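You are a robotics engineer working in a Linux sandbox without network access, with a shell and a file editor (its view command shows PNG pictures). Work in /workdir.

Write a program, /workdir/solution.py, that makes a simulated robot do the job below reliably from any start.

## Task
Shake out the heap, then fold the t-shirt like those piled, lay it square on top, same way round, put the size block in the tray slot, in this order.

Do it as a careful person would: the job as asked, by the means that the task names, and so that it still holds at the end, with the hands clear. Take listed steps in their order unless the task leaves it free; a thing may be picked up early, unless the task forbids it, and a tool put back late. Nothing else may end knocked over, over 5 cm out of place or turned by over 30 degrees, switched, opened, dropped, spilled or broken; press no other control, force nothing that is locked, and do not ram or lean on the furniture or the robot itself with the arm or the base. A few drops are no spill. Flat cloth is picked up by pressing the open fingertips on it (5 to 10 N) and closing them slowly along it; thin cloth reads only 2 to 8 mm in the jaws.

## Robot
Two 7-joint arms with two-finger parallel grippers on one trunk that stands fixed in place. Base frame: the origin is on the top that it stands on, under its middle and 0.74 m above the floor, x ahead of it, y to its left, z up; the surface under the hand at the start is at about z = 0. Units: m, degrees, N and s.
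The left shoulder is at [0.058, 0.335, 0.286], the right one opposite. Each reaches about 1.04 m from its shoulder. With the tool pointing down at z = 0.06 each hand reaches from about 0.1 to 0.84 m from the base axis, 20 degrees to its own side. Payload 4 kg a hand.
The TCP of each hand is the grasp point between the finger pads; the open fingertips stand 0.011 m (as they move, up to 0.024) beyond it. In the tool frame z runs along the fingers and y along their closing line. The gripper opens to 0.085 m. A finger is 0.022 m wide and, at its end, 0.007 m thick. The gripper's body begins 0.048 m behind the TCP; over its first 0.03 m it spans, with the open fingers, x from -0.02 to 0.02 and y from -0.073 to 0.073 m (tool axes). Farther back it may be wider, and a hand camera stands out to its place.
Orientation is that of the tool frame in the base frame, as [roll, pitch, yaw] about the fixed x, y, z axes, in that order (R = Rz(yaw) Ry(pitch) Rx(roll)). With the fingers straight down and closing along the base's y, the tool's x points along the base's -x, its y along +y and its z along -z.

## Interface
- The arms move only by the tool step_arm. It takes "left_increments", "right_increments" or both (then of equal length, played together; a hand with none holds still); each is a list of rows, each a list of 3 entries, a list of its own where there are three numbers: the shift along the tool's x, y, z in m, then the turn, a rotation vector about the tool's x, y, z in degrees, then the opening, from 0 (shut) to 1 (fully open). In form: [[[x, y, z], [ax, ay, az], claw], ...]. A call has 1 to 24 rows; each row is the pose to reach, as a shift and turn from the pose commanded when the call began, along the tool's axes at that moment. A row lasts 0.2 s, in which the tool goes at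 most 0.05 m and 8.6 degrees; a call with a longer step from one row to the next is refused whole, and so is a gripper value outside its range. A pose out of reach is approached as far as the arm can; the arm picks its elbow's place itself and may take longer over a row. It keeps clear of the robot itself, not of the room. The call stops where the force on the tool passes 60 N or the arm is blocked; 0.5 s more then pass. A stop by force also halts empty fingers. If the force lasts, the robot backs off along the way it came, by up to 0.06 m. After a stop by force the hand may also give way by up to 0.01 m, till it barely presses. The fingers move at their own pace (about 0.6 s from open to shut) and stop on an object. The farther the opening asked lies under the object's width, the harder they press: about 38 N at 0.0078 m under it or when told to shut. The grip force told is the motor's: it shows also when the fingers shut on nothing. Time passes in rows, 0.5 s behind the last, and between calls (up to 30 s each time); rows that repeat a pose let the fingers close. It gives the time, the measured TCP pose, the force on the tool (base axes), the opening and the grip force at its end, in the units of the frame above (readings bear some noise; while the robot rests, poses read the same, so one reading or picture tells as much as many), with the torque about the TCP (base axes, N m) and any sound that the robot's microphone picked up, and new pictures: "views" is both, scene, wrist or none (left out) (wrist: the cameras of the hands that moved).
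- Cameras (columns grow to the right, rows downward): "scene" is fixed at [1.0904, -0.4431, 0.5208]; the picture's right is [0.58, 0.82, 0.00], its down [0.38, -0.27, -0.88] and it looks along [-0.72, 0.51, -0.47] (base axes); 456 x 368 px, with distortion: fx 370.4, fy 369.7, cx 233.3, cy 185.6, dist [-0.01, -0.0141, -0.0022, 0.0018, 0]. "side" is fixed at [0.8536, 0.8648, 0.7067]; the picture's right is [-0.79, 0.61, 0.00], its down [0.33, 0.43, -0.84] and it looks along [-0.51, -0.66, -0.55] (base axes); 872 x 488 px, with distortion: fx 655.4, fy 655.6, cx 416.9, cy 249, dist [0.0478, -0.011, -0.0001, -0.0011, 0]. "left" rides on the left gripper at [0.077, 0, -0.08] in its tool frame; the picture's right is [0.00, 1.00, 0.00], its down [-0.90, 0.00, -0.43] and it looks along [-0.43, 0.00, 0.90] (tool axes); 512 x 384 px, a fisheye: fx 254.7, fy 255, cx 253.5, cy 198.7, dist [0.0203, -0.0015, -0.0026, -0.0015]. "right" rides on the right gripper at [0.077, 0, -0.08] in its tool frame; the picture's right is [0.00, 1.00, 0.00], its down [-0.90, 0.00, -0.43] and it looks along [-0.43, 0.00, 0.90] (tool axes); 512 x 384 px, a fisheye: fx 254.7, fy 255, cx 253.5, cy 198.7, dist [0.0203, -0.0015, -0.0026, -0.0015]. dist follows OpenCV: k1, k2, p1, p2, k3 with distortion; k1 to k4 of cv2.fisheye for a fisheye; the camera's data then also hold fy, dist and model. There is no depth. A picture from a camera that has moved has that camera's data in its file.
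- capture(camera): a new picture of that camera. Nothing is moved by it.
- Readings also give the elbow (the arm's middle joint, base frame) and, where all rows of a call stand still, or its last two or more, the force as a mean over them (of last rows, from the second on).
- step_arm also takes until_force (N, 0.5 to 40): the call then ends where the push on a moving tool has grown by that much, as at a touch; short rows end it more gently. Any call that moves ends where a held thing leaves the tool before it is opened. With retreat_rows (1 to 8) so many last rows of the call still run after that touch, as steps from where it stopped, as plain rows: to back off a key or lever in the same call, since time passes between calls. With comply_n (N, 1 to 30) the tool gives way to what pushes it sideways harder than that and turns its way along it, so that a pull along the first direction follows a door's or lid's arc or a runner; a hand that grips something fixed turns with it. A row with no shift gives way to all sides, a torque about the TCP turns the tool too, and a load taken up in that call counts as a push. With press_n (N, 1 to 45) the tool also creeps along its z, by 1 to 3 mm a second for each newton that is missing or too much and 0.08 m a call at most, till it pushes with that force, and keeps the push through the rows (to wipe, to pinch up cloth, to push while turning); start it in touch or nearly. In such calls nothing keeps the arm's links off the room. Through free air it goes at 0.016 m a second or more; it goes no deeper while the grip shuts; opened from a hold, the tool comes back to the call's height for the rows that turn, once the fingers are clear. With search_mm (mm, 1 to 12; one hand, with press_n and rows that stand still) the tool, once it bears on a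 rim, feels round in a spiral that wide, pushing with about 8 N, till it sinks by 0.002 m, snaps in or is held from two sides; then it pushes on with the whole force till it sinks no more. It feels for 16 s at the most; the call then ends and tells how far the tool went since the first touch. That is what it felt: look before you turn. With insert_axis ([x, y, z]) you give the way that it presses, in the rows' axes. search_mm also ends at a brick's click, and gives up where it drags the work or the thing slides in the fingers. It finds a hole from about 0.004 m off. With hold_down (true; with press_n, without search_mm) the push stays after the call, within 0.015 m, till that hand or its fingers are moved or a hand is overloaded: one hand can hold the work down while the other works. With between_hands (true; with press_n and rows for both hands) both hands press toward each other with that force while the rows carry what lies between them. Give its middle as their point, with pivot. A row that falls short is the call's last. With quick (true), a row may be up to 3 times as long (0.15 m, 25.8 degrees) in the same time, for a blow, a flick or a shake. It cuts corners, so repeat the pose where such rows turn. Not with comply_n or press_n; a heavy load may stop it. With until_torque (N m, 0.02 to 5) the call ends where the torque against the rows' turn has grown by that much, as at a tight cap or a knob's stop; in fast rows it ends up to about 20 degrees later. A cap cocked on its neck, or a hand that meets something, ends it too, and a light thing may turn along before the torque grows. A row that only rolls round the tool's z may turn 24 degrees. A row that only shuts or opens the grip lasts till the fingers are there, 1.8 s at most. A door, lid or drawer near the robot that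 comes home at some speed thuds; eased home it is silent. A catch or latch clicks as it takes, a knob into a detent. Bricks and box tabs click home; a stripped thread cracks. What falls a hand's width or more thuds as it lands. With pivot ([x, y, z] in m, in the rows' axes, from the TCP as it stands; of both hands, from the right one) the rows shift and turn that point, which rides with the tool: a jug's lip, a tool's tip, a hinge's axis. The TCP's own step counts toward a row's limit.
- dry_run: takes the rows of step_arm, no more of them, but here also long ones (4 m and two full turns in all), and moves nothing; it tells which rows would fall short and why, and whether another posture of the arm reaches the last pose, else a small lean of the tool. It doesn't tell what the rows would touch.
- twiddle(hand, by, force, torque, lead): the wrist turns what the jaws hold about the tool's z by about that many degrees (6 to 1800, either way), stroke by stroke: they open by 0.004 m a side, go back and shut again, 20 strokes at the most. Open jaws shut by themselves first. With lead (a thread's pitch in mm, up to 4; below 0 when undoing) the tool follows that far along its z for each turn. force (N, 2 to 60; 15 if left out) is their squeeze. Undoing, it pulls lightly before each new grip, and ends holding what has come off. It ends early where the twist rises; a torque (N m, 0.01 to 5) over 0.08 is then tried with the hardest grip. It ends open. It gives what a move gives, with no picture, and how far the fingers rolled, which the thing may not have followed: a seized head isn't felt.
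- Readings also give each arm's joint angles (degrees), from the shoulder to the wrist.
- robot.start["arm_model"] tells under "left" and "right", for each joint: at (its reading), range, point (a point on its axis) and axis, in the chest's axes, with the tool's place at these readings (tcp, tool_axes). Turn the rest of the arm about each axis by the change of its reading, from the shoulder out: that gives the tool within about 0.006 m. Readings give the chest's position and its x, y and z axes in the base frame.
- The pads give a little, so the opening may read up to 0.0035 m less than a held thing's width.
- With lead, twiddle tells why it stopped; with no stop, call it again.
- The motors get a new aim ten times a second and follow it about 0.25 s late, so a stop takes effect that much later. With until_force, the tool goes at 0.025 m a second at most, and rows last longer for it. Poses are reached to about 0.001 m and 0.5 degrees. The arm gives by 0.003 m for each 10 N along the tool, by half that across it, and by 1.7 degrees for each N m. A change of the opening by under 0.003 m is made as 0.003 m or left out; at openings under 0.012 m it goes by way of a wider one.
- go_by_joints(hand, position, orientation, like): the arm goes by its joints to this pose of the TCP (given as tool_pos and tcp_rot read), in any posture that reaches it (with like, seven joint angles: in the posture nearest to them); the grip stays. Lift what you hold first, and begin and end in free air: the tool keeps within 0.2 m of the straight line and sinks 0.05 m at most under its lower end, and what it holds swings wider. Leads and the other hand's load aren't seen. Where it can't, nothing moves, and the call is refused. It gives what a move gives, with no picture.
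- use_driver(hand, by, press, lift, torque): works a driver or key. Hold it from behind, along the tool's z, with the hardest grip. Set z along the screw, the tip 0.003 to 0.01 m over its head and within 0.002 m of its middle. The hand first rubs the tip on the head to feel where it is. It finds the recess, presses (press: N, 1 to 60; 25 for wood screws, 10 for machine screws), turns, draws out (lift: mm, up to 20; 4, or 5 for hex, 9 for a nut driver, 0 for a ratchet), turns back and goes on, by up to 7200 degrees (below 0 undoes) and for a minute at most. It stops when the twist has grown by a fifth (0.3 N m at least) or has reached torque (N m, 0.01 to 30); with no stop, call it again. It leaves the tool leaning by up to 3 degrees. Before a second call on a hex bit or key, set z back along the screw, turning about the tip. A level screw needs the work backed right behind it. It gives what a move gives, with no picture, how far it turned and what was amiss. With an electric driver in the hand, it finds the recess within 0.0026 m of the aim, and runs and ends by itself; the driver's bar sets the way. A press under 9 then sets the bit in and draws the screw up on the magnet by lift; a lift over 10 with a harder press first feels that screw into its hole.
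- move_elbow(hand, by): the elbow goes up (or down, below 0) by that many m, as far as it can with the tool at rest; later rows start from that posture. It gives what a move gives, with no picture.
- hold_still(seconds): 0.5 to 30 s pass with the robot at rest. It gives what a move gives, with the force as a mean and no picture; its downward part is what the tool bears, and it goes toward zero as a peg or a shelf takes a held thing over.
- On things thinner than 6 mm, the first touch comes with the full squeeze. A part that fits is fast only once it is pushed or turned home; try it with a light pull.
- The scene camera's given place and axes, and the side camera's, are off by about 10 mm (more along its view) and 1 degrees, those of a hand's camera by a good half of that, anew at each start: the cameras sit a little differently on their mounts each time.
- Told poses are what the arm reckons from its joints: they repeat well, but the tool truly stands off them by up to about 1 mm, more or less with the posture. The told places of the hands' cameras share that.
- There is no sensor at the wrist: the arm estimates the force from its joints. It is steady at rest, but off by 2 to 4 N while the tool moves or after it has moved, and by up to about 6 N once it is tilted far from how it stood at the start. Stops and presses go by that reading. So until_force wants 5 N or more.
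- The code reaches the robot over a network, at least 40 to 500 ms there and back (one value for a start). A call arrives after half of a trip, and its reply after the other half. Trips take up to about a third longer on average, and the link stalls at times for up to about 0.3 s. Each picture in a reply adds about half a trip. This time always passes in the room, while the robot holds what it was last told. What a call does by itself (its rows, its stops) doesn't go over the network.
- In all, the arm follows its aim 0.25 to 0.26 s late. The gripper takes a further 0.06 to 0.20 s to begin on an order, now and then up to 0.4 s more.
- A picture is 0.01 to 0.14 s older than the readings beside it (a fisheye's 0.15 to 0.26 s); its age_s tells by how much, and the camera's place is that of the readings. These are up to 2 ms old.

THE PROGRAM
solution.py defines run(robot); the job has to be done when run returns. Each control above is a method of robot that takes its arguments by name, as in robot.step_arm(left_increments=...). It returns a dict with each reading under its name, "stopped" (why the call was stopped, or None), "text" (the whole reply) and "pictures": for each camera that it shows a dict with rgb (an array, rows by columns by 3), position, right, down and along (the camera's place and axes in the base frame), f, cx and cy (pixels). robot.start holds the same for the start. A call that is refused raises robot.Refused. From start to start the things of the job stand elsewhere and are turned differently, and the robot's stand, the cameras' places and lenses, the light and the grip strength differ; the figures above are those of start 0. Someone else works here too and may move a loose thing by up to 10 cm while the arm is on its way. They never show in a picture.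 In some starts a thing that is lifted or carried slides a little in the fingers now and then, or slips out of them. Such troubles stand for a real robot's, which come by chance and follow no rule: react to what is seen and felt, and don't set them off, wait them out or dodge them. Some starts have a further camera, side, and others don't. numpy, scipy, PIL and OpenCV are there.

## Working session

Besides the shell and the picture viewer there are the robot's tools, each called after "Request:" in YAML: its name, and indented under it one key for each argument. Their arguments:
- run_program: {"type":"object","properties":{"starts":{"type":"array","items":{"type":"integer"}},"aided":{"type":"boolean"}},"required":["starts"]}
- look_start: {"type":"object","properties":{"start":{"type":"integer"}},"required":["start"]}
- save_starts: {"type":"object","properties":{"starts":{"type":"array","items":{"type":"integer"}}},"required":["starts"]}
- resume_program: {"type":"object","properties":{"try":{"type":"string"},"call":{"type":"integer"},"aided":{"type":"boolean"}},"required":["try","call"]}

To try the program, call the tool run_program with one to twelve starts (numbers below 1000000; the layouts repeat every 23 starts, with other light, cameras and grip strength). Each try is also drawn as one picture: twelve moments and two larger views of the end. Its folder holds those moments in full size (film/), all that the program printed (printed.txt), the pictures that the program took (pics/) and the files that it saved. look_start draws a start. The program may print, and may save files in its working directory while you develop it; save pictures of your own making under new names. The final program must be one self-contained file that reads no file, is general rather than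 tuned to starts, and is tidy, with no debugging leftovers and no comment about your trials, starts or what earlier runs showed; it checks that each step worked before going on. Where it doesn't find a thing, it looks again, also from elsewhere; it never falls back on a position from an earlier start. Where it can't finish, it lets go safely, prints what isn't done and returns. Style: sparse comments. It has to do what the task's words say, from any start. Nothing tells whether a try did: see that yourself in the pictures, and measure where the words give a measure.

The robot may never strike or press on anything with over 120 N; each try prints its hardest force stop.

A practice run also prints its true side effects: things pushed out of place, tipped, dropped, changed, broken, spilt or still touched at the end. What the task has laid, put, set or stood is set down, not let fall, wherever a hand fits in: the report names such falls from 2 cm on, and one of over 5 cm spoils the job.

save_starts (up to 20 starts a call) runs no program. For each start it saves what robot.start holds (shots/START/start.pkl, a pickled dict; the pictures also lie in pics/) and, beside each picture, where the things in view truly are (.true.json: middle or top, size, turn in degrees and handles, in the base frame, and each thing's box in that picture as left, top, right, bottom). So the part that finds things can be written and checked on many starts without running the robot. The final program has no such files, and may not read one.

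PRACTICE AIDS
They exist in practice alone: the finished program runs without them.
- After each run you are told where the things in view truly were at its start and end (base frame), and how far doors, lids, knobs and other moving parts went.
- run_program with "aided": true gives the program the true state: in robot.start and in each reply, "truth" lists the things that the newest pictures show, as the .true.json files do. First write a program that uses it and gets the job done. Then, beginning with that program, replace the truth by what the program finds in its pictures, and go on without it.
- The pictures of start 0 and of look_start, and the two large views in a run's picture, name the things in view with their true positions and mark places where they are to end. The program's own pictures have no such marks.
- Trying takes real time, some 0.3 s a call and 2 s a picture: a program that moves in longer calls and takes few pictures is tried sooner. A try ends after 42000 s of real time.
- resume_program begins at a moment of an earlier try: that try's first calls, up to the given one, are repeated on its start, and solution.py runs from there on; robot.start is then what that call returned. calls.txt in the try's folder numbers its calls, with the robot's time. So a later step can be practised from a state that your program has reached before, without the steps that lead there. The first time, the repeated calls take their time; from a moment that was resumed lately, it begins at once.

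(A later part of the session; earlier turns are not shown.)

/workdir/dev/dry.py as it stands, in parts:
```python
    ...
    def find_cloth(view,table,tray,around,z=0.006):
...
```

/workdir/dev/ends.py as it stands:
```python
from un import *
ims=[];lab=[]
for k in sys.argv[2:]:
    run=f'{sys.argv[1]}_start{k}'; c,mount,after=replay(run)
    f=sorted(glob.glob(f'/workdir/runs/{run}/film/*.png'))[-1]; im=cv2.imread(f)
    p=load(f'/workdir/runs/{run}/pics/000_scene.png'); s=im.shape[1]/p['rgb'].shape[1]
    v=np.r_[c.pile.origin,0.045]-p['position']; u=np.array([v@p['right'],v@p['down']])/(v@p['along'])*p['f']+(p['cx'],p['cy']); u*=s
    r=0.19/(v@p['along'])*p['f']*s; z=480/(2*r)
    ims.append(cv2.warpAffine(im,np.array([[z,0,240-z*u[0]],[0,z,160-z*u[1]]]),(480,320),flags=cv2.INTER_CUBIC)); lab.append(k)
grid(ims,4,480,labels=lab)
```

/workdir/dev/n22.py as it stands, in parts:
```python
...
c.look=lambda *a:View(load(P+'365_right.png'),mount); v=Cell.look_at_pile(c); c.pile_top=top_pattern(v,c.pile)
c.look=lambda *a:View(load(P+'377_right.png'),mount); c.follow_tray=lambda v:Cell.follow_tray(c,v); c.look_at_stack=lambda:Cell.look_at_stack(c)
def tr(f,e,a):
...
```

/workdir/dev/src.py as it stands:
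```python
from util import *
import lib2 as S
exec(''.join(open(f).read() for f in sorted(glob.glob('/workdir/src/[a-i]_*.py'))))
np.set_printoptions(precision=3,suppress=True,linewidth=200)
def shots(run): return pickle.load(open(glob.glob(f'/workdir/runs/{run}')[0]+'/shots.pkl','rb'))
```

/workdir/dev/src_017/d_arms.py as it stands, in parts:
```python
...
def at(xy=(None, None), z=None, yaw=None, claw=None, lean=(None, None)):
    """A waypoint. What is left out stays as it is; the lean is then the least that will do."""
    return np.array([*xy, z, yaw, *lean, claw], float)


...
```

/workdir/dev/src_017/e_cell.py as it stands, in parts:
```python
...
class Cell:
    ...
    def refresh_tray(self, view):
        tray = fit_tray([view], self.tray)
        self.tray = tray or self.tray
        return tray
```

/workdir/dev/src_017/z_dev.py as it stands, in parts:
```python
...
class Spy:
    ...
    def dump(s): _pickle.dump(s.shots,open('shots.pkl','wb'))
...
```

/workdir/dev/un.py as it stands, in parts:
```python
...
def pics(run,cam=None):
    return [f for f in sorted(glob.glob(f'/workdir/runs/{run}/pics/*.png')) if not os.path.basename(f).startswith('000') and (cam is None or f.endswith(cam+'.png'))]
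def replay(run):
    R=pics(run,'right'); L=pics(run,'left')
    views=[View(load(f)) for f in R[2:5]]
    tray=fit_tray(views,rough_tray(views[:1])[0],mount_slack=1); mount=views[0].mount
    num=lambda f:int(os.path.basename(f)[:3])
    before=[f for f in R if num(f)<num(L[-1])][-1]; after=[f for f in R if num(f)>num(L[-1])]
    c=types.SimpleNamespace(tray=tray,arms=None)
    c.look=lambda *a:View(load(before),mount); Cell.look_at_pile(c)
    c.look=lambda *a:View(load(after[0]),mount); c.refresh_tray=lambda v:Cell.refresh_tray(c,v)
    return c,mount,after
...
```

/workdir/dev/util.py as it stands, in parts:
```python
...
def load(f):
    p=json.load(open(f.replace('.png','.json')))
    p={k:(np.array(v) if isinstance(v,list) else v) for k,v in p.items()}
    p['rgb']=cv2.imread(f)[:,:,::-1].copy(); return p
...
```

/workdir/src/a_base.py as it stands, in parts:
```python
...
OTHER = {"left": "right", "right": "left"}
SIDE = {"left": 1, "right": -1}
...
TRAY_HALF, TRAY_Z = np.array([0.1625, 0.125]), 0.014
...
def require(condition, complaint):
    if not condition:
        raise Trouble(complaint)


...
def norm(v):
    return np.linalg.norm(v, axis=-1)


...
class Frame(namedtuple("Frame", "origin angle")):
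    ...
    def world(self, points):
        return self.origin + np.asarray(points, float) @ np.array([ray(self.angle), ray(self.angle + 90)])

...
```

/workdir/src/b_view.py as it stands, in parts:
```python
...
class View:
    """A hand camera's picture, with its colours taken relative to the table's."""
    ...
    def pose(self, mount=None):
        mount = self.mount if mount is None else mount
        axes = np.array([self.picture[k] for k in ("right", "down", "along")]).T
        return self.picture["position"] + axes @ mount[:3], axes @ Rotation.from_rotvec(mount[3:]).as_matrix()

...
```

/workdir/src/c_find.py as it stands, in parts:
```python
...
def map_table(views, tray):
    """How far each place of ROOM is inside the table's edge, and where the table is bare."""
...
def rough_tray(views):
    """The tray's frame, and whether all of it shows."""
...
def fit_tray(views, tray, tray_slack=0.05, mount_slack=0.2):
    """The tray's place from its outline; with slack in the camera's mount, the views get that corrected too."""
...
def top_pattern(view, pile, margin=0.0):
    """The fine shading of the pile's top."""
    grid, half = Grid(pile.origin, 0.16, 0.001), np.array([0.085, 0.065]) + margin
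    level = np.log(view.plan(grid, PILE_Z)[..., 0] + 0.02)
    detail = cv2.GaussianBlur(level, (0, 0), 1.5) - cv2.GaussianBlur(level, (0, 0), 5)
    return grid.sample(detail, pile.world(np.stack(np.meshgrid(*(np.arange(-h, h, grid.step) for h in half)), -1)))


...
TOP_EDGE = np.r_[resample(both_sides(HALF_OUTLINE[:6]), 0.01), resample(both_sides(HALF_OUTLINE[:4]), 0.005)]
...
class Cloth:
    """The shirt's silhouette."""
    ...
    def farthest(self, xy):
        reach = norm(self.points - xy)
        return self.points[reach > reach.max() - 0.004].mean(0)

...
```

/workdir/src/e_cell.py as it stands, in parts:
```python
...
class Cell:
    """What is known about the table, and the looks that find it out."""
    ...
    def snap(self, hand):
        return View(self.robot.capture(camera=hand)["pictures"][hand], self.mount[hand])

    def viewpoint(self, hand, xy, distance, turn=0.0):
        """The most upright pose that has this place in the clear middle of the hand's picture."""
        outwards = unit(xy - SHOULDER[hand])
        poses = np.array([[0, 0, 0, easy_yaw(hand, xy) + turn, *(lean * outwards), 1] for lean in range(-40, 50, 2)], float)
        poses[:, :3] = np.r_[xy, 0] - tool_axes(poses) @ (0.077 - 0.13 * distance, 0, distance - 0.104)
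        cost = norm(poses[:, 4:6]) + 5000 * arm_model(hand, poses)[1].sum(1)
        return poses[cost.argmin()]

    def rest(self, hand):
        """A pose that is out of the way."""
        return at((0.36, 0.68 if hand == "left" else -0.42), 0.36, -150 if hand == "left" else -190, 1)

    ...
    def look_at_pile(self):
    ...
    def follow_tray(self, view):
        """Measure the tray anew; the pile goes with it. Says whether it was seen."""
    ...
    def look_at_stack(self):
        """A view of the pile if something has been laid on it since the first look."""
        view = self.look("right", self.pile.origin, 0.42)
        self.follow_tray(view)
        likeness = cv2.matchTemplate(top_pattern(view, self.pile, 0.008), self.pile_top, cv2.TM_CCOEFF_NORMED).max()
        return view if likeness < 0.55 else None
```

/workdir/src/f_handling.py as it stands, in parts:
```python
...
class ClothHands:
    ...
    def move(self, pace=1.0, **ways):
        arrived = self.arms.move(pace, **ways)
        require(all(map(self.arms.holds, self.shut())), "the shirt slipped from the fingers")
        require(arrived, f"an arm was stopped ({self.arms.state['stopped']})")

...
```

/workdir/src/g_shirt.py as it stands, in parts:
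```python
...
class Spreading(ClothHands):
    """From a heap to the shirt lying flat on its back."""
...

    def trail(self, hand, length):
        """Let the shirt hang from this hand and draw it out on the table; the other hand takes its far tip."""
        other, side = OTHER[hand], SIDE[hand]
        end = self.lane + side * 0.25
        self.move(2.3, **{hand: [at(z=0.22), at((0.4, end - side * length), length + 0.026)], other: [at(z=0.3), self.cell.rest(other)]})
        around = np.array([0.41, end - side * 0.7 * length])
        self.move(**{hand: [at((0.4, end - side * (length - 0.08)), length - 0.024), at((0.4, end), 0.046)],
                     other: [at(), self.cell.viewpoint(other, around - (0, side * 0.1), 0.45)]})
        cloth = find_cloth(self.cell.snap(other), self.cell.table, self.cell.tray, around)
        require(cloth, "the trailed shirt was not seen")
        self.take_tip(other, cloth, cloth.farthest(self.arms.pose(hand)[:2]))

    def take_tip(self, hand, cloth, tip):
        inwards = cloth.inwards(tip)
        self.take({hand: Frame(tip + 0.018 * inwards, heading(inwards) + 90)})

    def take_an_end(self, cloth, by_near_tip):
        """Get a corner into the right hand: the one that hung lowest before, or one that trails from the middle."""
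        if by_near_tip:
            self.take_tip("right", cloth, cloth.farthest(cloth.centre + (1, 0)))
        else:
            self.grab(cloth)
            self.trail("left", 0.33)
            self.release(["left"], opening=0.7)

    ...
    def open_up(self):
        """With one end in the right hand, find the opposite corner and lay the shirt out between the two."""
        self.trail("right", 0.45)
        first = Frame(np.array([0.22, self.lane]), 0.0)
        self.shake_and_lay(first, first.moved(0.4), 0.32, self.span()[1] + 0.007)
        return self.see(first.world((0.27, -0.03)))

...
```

```bash
cd /workdir; python - <<'EOF'
s=open('dev/un.py').read()
s=s.replace("c.look=lambda *a:View(load(before),mount); Cell.look_at_pile(c)","c.look=lambda *a:View(load(before),mount); v=Cell.look_at_pile(c); c.pile_top=top_pattern(View(load(R[5]),mount),c.pile)")
s=s.replace("c.refresh_tray=lambda v:Cell.refresh_tray(c,v)","c.follow_tray=lambda v:Cell.follow_tray(c,v); c.look_at_stack=lambda:Cell.look_at_stack(c)")
open('dev/un.py','w').write(s)
EOF
python dev/hm.py 017 69 71 74 76 81 82 84 85 86 88 91; cp out/v.png out/w.png; python dev/ends.py 017 69 71 74 76 81 82 84 85 86 88 91
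```

```text
pile [0.013 0.017 0.019 0.021 0.025] 4.965304
69 [0.011 0.028 0.033 0.038 0.043] 0.89826083
71 [0.023 0.03  0.033 0.037 0.043] 1.586873
74 [0.024 0.027 0.03  0.035 0.039] 1.5610206
76 [0.009 0.03  0.032 0.037 0.04 ] 1.3470097
81 [0.003 0.022 0.028 0.031 0.04 ] 1.973038
82 [0.011 0.028 0.031 0.036 0.04 ] 0.83396363
84 [0.01  0.025 0.028 0.032 0.035] 1.440681
85 [0.017 0.023 0.029 0.032 0.036] 2.2554665
86 [0.011 0.03  0.033 0.039 0.042] 0.7974559
88 [0.013 0.029 0.034 0.037 0.041] 1.5161023
91 [0.01  0.03  0.033 0.037 0.04 ] 0.9871651
```

View /workdir/out/w.png

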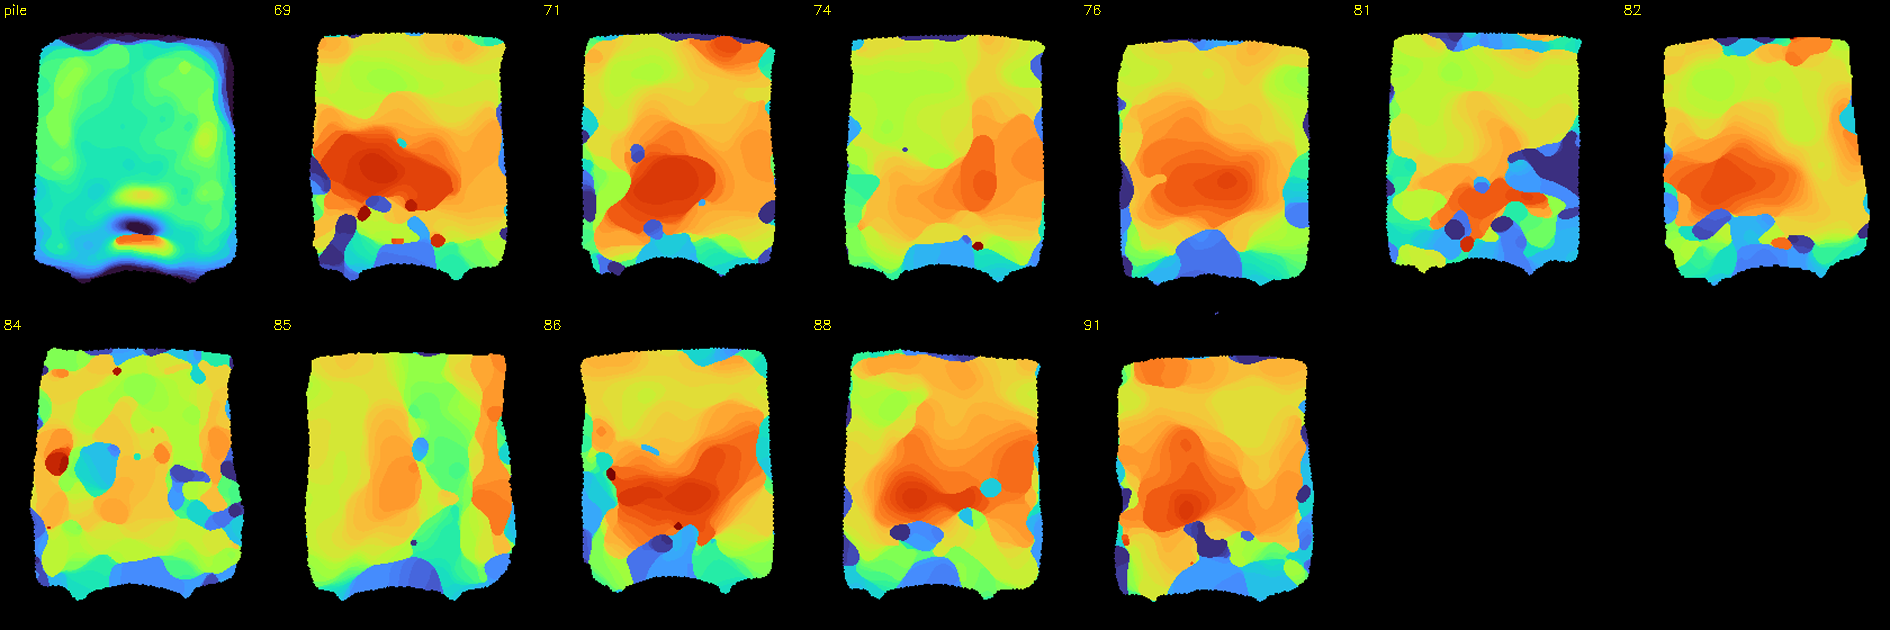

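View /workdir/out/v.png

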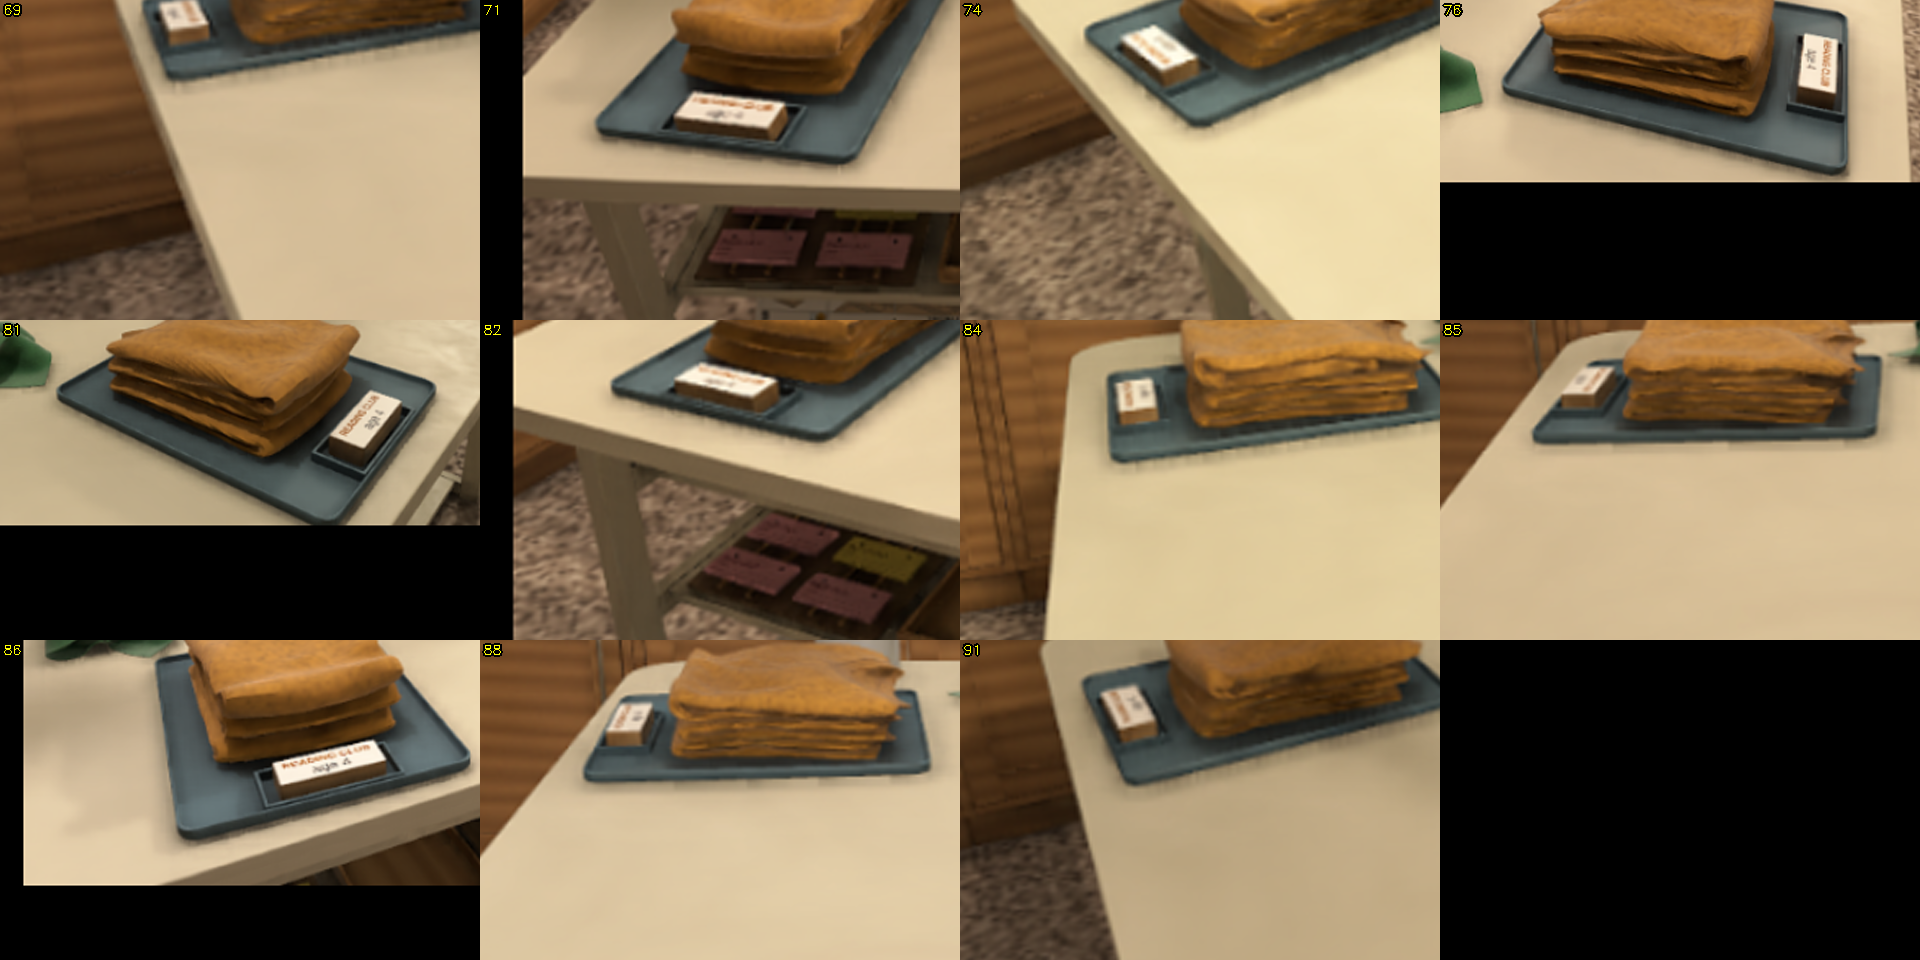

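```bash
cd /workdir; python - <<'EOF'
G='src/g_shirt.py'; s=open(G).read()
i=s.index('    def trail('); j=s.index('    def take_tip(')
s=s[:i]+'''    def trail(self, hand, length, hang=False):
        """Lift the shirt in this hand and draw it out on the table; gives it and its far tip.

        With hang, it is first held clear of the table until it hangs straight.
        """
        other, side = OTHER[hand], SIDE[hand]
        end = self.lane + side * 0.25
        start, around = (0.4, end - side * length), np.array([0.41, end - side * 0.7 * length])
        lift = [at(start, length + 0.1), *[at()] * 8, at(start, length + 0.04)] if hang else [at(start, length + 0.026)]
        self.move(1 if hang else 2.3, **{hand: [at(z=0.22), *lift], other: [at(z=0.3), self.cell.rest(other)]})
        self.move(**{hand: [at((0.4, end - side * (length - 0.08)), length - 0.024), at((0.4, end), 0.046)],
                     other: [at(), self.cell.viewpoint(other, around - (0, side * 0.1), 0.45)]})
        cloth = find_cloth(self.cell.snap(other), self.cell.table, self.cell.tray, around)
        require(cloth, "the trailed shirt was not seen")
        return cloth, cloth.farthest(self.arms.pose(hand)[:2])

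'''+s[j:]
old='''            self.trail("left", 0.33)
'''
assert s.count(old)==1; s=s.replace(old,'''            self.take_tip("right", *self.trail("left", 0.33))
''')
old='''        self.trail("right", 0.45)
'''
assert s.count(old)==1; s=s.replace(old,'''        cloth, tip = self.trail("right", 0.45)
        if norm(tip - self.arms.pose("right")[:2]) < 0.43:
            cloth, tip = self.trail("right", 0.45, hang=True)
        self.take_tip("left", cloth, tip)
''')
open(G,'w').write(s)
EOF
cat > dev/trl2.py <<'EOF'
from un import *
for run,src,ns in (('017_start88','017_start88',(132,157,182,206,236,260)),('017_start88','022_start88',(224,242,266,283,307,326)),('017_start76','017_start76',(130,157))):
    F=pics(run); V=[View(load(f)) for f in F[:8]]; tray=fit_tray(V[4:7],rough_tray(V[4:5])[0],mount_slack=1); table,bare=map_table(V,tray)
    lane=max(tray.world(TRAY_HALF*[(1,1),(1,-1),(-1,1),(-1,-1)])[:,1].max()+0.27,0); h=np.array([0.4,lane-0.25])
    print(src,[(n,round(float(norm(find_cloth(View(load(f'/workdir/runs/{src}/pics/{n}_left.png')),table,tray,np.array([0.41,lane])).farthest(h)-h)),3)) for n in ns])
EOF
python dev/trl2.py
cat > src/x8.py <<'EOF'

real_run=run
def run(robot):
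    spy=Spy(robot); forced=[1,1,1]
    init=Cell.__init__
    def init2(s,r): init(s,r); spy.arms=s.arms
    Cell.__init__=init2
    fit=Cloth.fit
    def fit2(s,edge,guess=None):
        neck,miss=fit(s,edge,guess)
        if edge is TOP_EDGE:
            print('fit %.4f'%miss,'forced' if forced else '',end='; '); spy.log('FIT',miss)
            if forced: miss=forced.pop()
        return neck,miss
    Cloth.fit=fit2
    trail=Spreading.trail
    def trail2(s,hand,length,hang=False):
        cloth,tip=trail(s,hand,length,hang); d=norm(tip-s.arms.pose(hand)[:2]); spy.log('TRAIL',hand,hang,d)
        print('%s%s %.2f'%(hand[0],' hang' if hang else '',d),end='; '); return cloth,tip
    Spreading.trail=trail2
    try: real_run(spy)
    except Exception: spy.log(_tb.format_exc()); print('EXC',_sys.exc_info()[1])
    spy.dump()
EOF
./fin.sh; cat dev/fake.py | head -70; python dev/dry.py 22 9 12
```

```text
017_start88 [(132, 0.377), (157, 0.461), (182, 0.42), (206, 0.386), (236, 0.357), (260, 0.448)]
022_start88 [(224, 0.372), (242, 0.398), (266, 0.34), (283, 0.437), (307, 0.47), (326, 0.423)]
017_start76 [(130, 0.391), (157, 0.483)]
1219 solution.py
"""Kinematic stand-in for the robot: checks row limits and catches coding errors."""
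import pickle, json, numpy as np, sys
from scipy.spatial.transform import Rotation as Rot
class Fake:
    class Refused(Exception): pass
    def __init__(s,k,draw=None):
        s.start=pickle.load(open(f'/workdir/shots/{k}/start.pkl','rb'))
        T={}
        for c in ('scene','side','left','right'):
            for x in json.load(open(f'/workdir/shots/{k}/pics/000_{c}.true.json'))['things']: T[x['name']]=x
        s.truth=list(T.values()); s.start['truth']=s.truth
        s.r={a:b for a,b in s.start.items() if a!='pictures'}; s.draw=draw; s.rows=0
    def _set(s,h,P,R):
        s.r[h+'_tool_pos']=np.round(P,4).tolist(); s.r[h+'_tcp_rot']=Rot.from_matrix(R).as_euler('xyz',degrees=True).tolist()
    def step_arm(s,quick=False,**kw):
        s.r=dict(s.r); n=0
        for h in ('left','right'):
            rows=kw.get(h+'_increments')
            if rows is None: continue
            assert 1<=len(rows)<=24; n=len(rows)
            P=np.array(s.r[h+'_tool_pos']); R=Rot.from_euler('xyz',s.r[h+'_tcp_rot'],degrees=True).as_matrix()
            p0,r0=np.zeros(3),Rot.identity(); m=3 if quick else 1; sg=-1 if h=='left' else 1; j=list(s.r[h+'_joint angles'])
            sh=np.array([0.06,0.33*-sg])
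            for p,rv,c in rows:
                r=Rot.from_rotvec(rv,degrees=True); d=(r0.inv()*r).as_rotvec(degrees=True)
                if np.linalg.norm(np.array(p)-p0)>0.05*m or np.linalg.norm(d)>8.6*m: raise s.Refused(f'{h} step {np.linalg.norm(np.array(p)-p0)} {np.linalg.norm(d)}')
                a=(P+R@p0)[:2]-sh; b=(P+R@p)[:2]-sh
                j[6]+=sg*(-d[2]-np.degrees(np.arctan2(a[0]*b[1]-a[1]*b[0],a@b)))
                if abs(j[6])>175: print('J7 limit',h,j[6])
                W=P+R@p-0.3095*(R@r.as_matrix())[:,2]-np.r_[sh,0.286]
                if not 0.243<np.linalg.norm(W)<0.735: print('REACH',h,np.round(P+R@p,3),round(np.linalg.norm(W),3))
                p0,r0=np.array(p),r
            s._set(h,P+R@p0,R@r0.as_matrix()); s.r[h+'_joint angles']=j
            s.r[h+'_gripper_width']=max(0.006,c*0.085)
        s.r['t']+=0.2*n+0.8
        return s.r
    def go_by_joints(s,hand,position,orientation,like=None):
        s.r=dict(s.r); s._set(hand,np.array(position),Rot.from_euler('xyz',orientation,degrees=True).as_matrix()); s.r[hand+'_joint angles']=like; return s.r
    def hold_still(s,seconds): return s.r
    def capture(s,camera):
        p=dict(s.start['pictures'][camera])
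        if camera in('left','right'):
            P=np.array(s.r[camera+'_tool_pos']); R=Rot.from_euler('xyz',s.r[camera+'_tcp_rot'],degrees=True).as_matrix()
            p.update(position=P+R@[0.077,0,-0.08],right=R@[0,1,0],down=R@[-0.9023,0,-0.4311],along=R@[-0.4311,0,0.9023])
            if s.draw: p['rgb']=s.draw(p)
        return dict(s.r,pictures={camera:p},truth=s.truth)
Starting over: the shirt does not lie neatly on the pile.
22 robot s 249 cpu 5 0(0) 0(0) 0(0) [0.40 0.29 18] 5(0,0) [0.42 0.23 -60] 0(0,0) 2(4,5) 0(0) 0(0) 0(0) 0(0) [0.40 0.29 18] 5(0,0) [0.42 0.23 -60] 0(0,0) 2(4,5)
Starting over: the shirt does not lie neatly on the pile.
9 robot s 251 cpu 7 0(0) 0(0) 0(0) [0.47 0.15 18] 4(0,0) [0.51 0.15 -60] 1(0,0) 3(6,4) 0(0) 0(0) 0(0) 0(0) [0.47 0.15 18] 4(0,0) [0.51 0.15 -60] 1(0,0) 3(6,4)
Starting over: the shirt does not lie neatly on the pile.
12 robot s 246 cpu 6 0(0) 0(0) 0(0) [0.44 0.05 18] 2(0,0) [0.46 0.00 -60] 1(0,0) 4(4,5) 0(0) 0(0) 0(0) 0(0) [0.44 0.05 18] 2(0,0) [0.46 0.00 -60] 1(0,0) 4(4,5)
```

```bash
cd /workdir && ls && ls src dev && cat mk.sh fin.sh && cat src/x8.py
```

```text
dev
fin.sh
mk.sh
out
pics
runs
shots
solution.py
src
start0
dev:
bl.py
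cal.py
cal2.py
cal3.py
chk.py
combo.py
dry.py
e1.py
e2.py
e3.py
ends.py
f78.py
f78b.py
fake.py
fc.py
grid.py
hang.py
hm.py
hm2.py
lab.py
last_good.py
lay.py
lay2.py
lc.py
lg.py
lib0.py
lib1.py
lib2.py
lt.py
lt2.py
lt3.py
lt4.py
lt5.py
m11.py
meas.py
mkrel.sh
mkst.sh
mont.py
n22.py
neat.py
op.py
op2.py
p1.py
p2.py
p3.py
p4.py
p5.py
rel.py
same.py
seen.py
sh.py
skew.py
solution_013.py
solution_017.py
src.py
src_010
src_011
src_012
src_013
src_017
stk.py
stk2.py
summ.py
summ2.py
t1.py
tb.py
tip.py
trl.py
trl2.py
un.py
util.py
v10.py
v11.py
v12.py
v13.py
v5.py
v6.py
v7.py
v8.py
v9.py

src:
a_base.py
b_view.py
c_find.py
d_arms.py
e_cell.py
f_handling.py
g_shirt.py
h_block.py
i_run.py
x1.py
x2.py
x3.py
x4.py
x5.py
x6.py
x7.py
x8.py
z_dev.py
#!/bin/bash
cd /workdir; cat src/[a-i]_*.py src/z_dev.py src/$1.py > solution.py
#!/bin/bash
cd /workdir; cat src/[a-i]_*.py > solution.py; python -m pyflakes solution.py 2>/dev/null; wc -l solution.py

real_run=run
def run(robot):
    spy=Spy(robot); forced=[1,1,1]
    init=Cell.__init__
    def init2(s,r): init(s,r); spy.arms=s.arms
    Cell.__init__=init2
    fit=Cloth.fit
    def fit2(s,edge,guess=None):
        neck,miss=fit(s,edge,guess)
        if edge is TOP_EDGE:
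            print('fit %.4f'%miss,'forced' if forced else '',end='; '); spy.log('FIT',miss)
            if forced: miss=forced.pop()
        return neck,miss
    Cloth.fit=fit2
    trail=Spreading.trail
    def trail2(s,hand,length,hang=False):
        cloth,tip=trail(s,hand,length,hang); d=norm(tip-s.arms.pose(hand)[:2]); spy.log('TRAIL',hand,hang,d)
        print('%s%s %.2f'%(hand[0],' hang' if hang else '',d),end='; '); return cloth,tip
    Spreading.trail=trail2
    try: real_run(spy)
    except Exception: spy.log(_tb.format_exc()); print('EXC',_sys.exc_info()[1])
    spy.dump()
```

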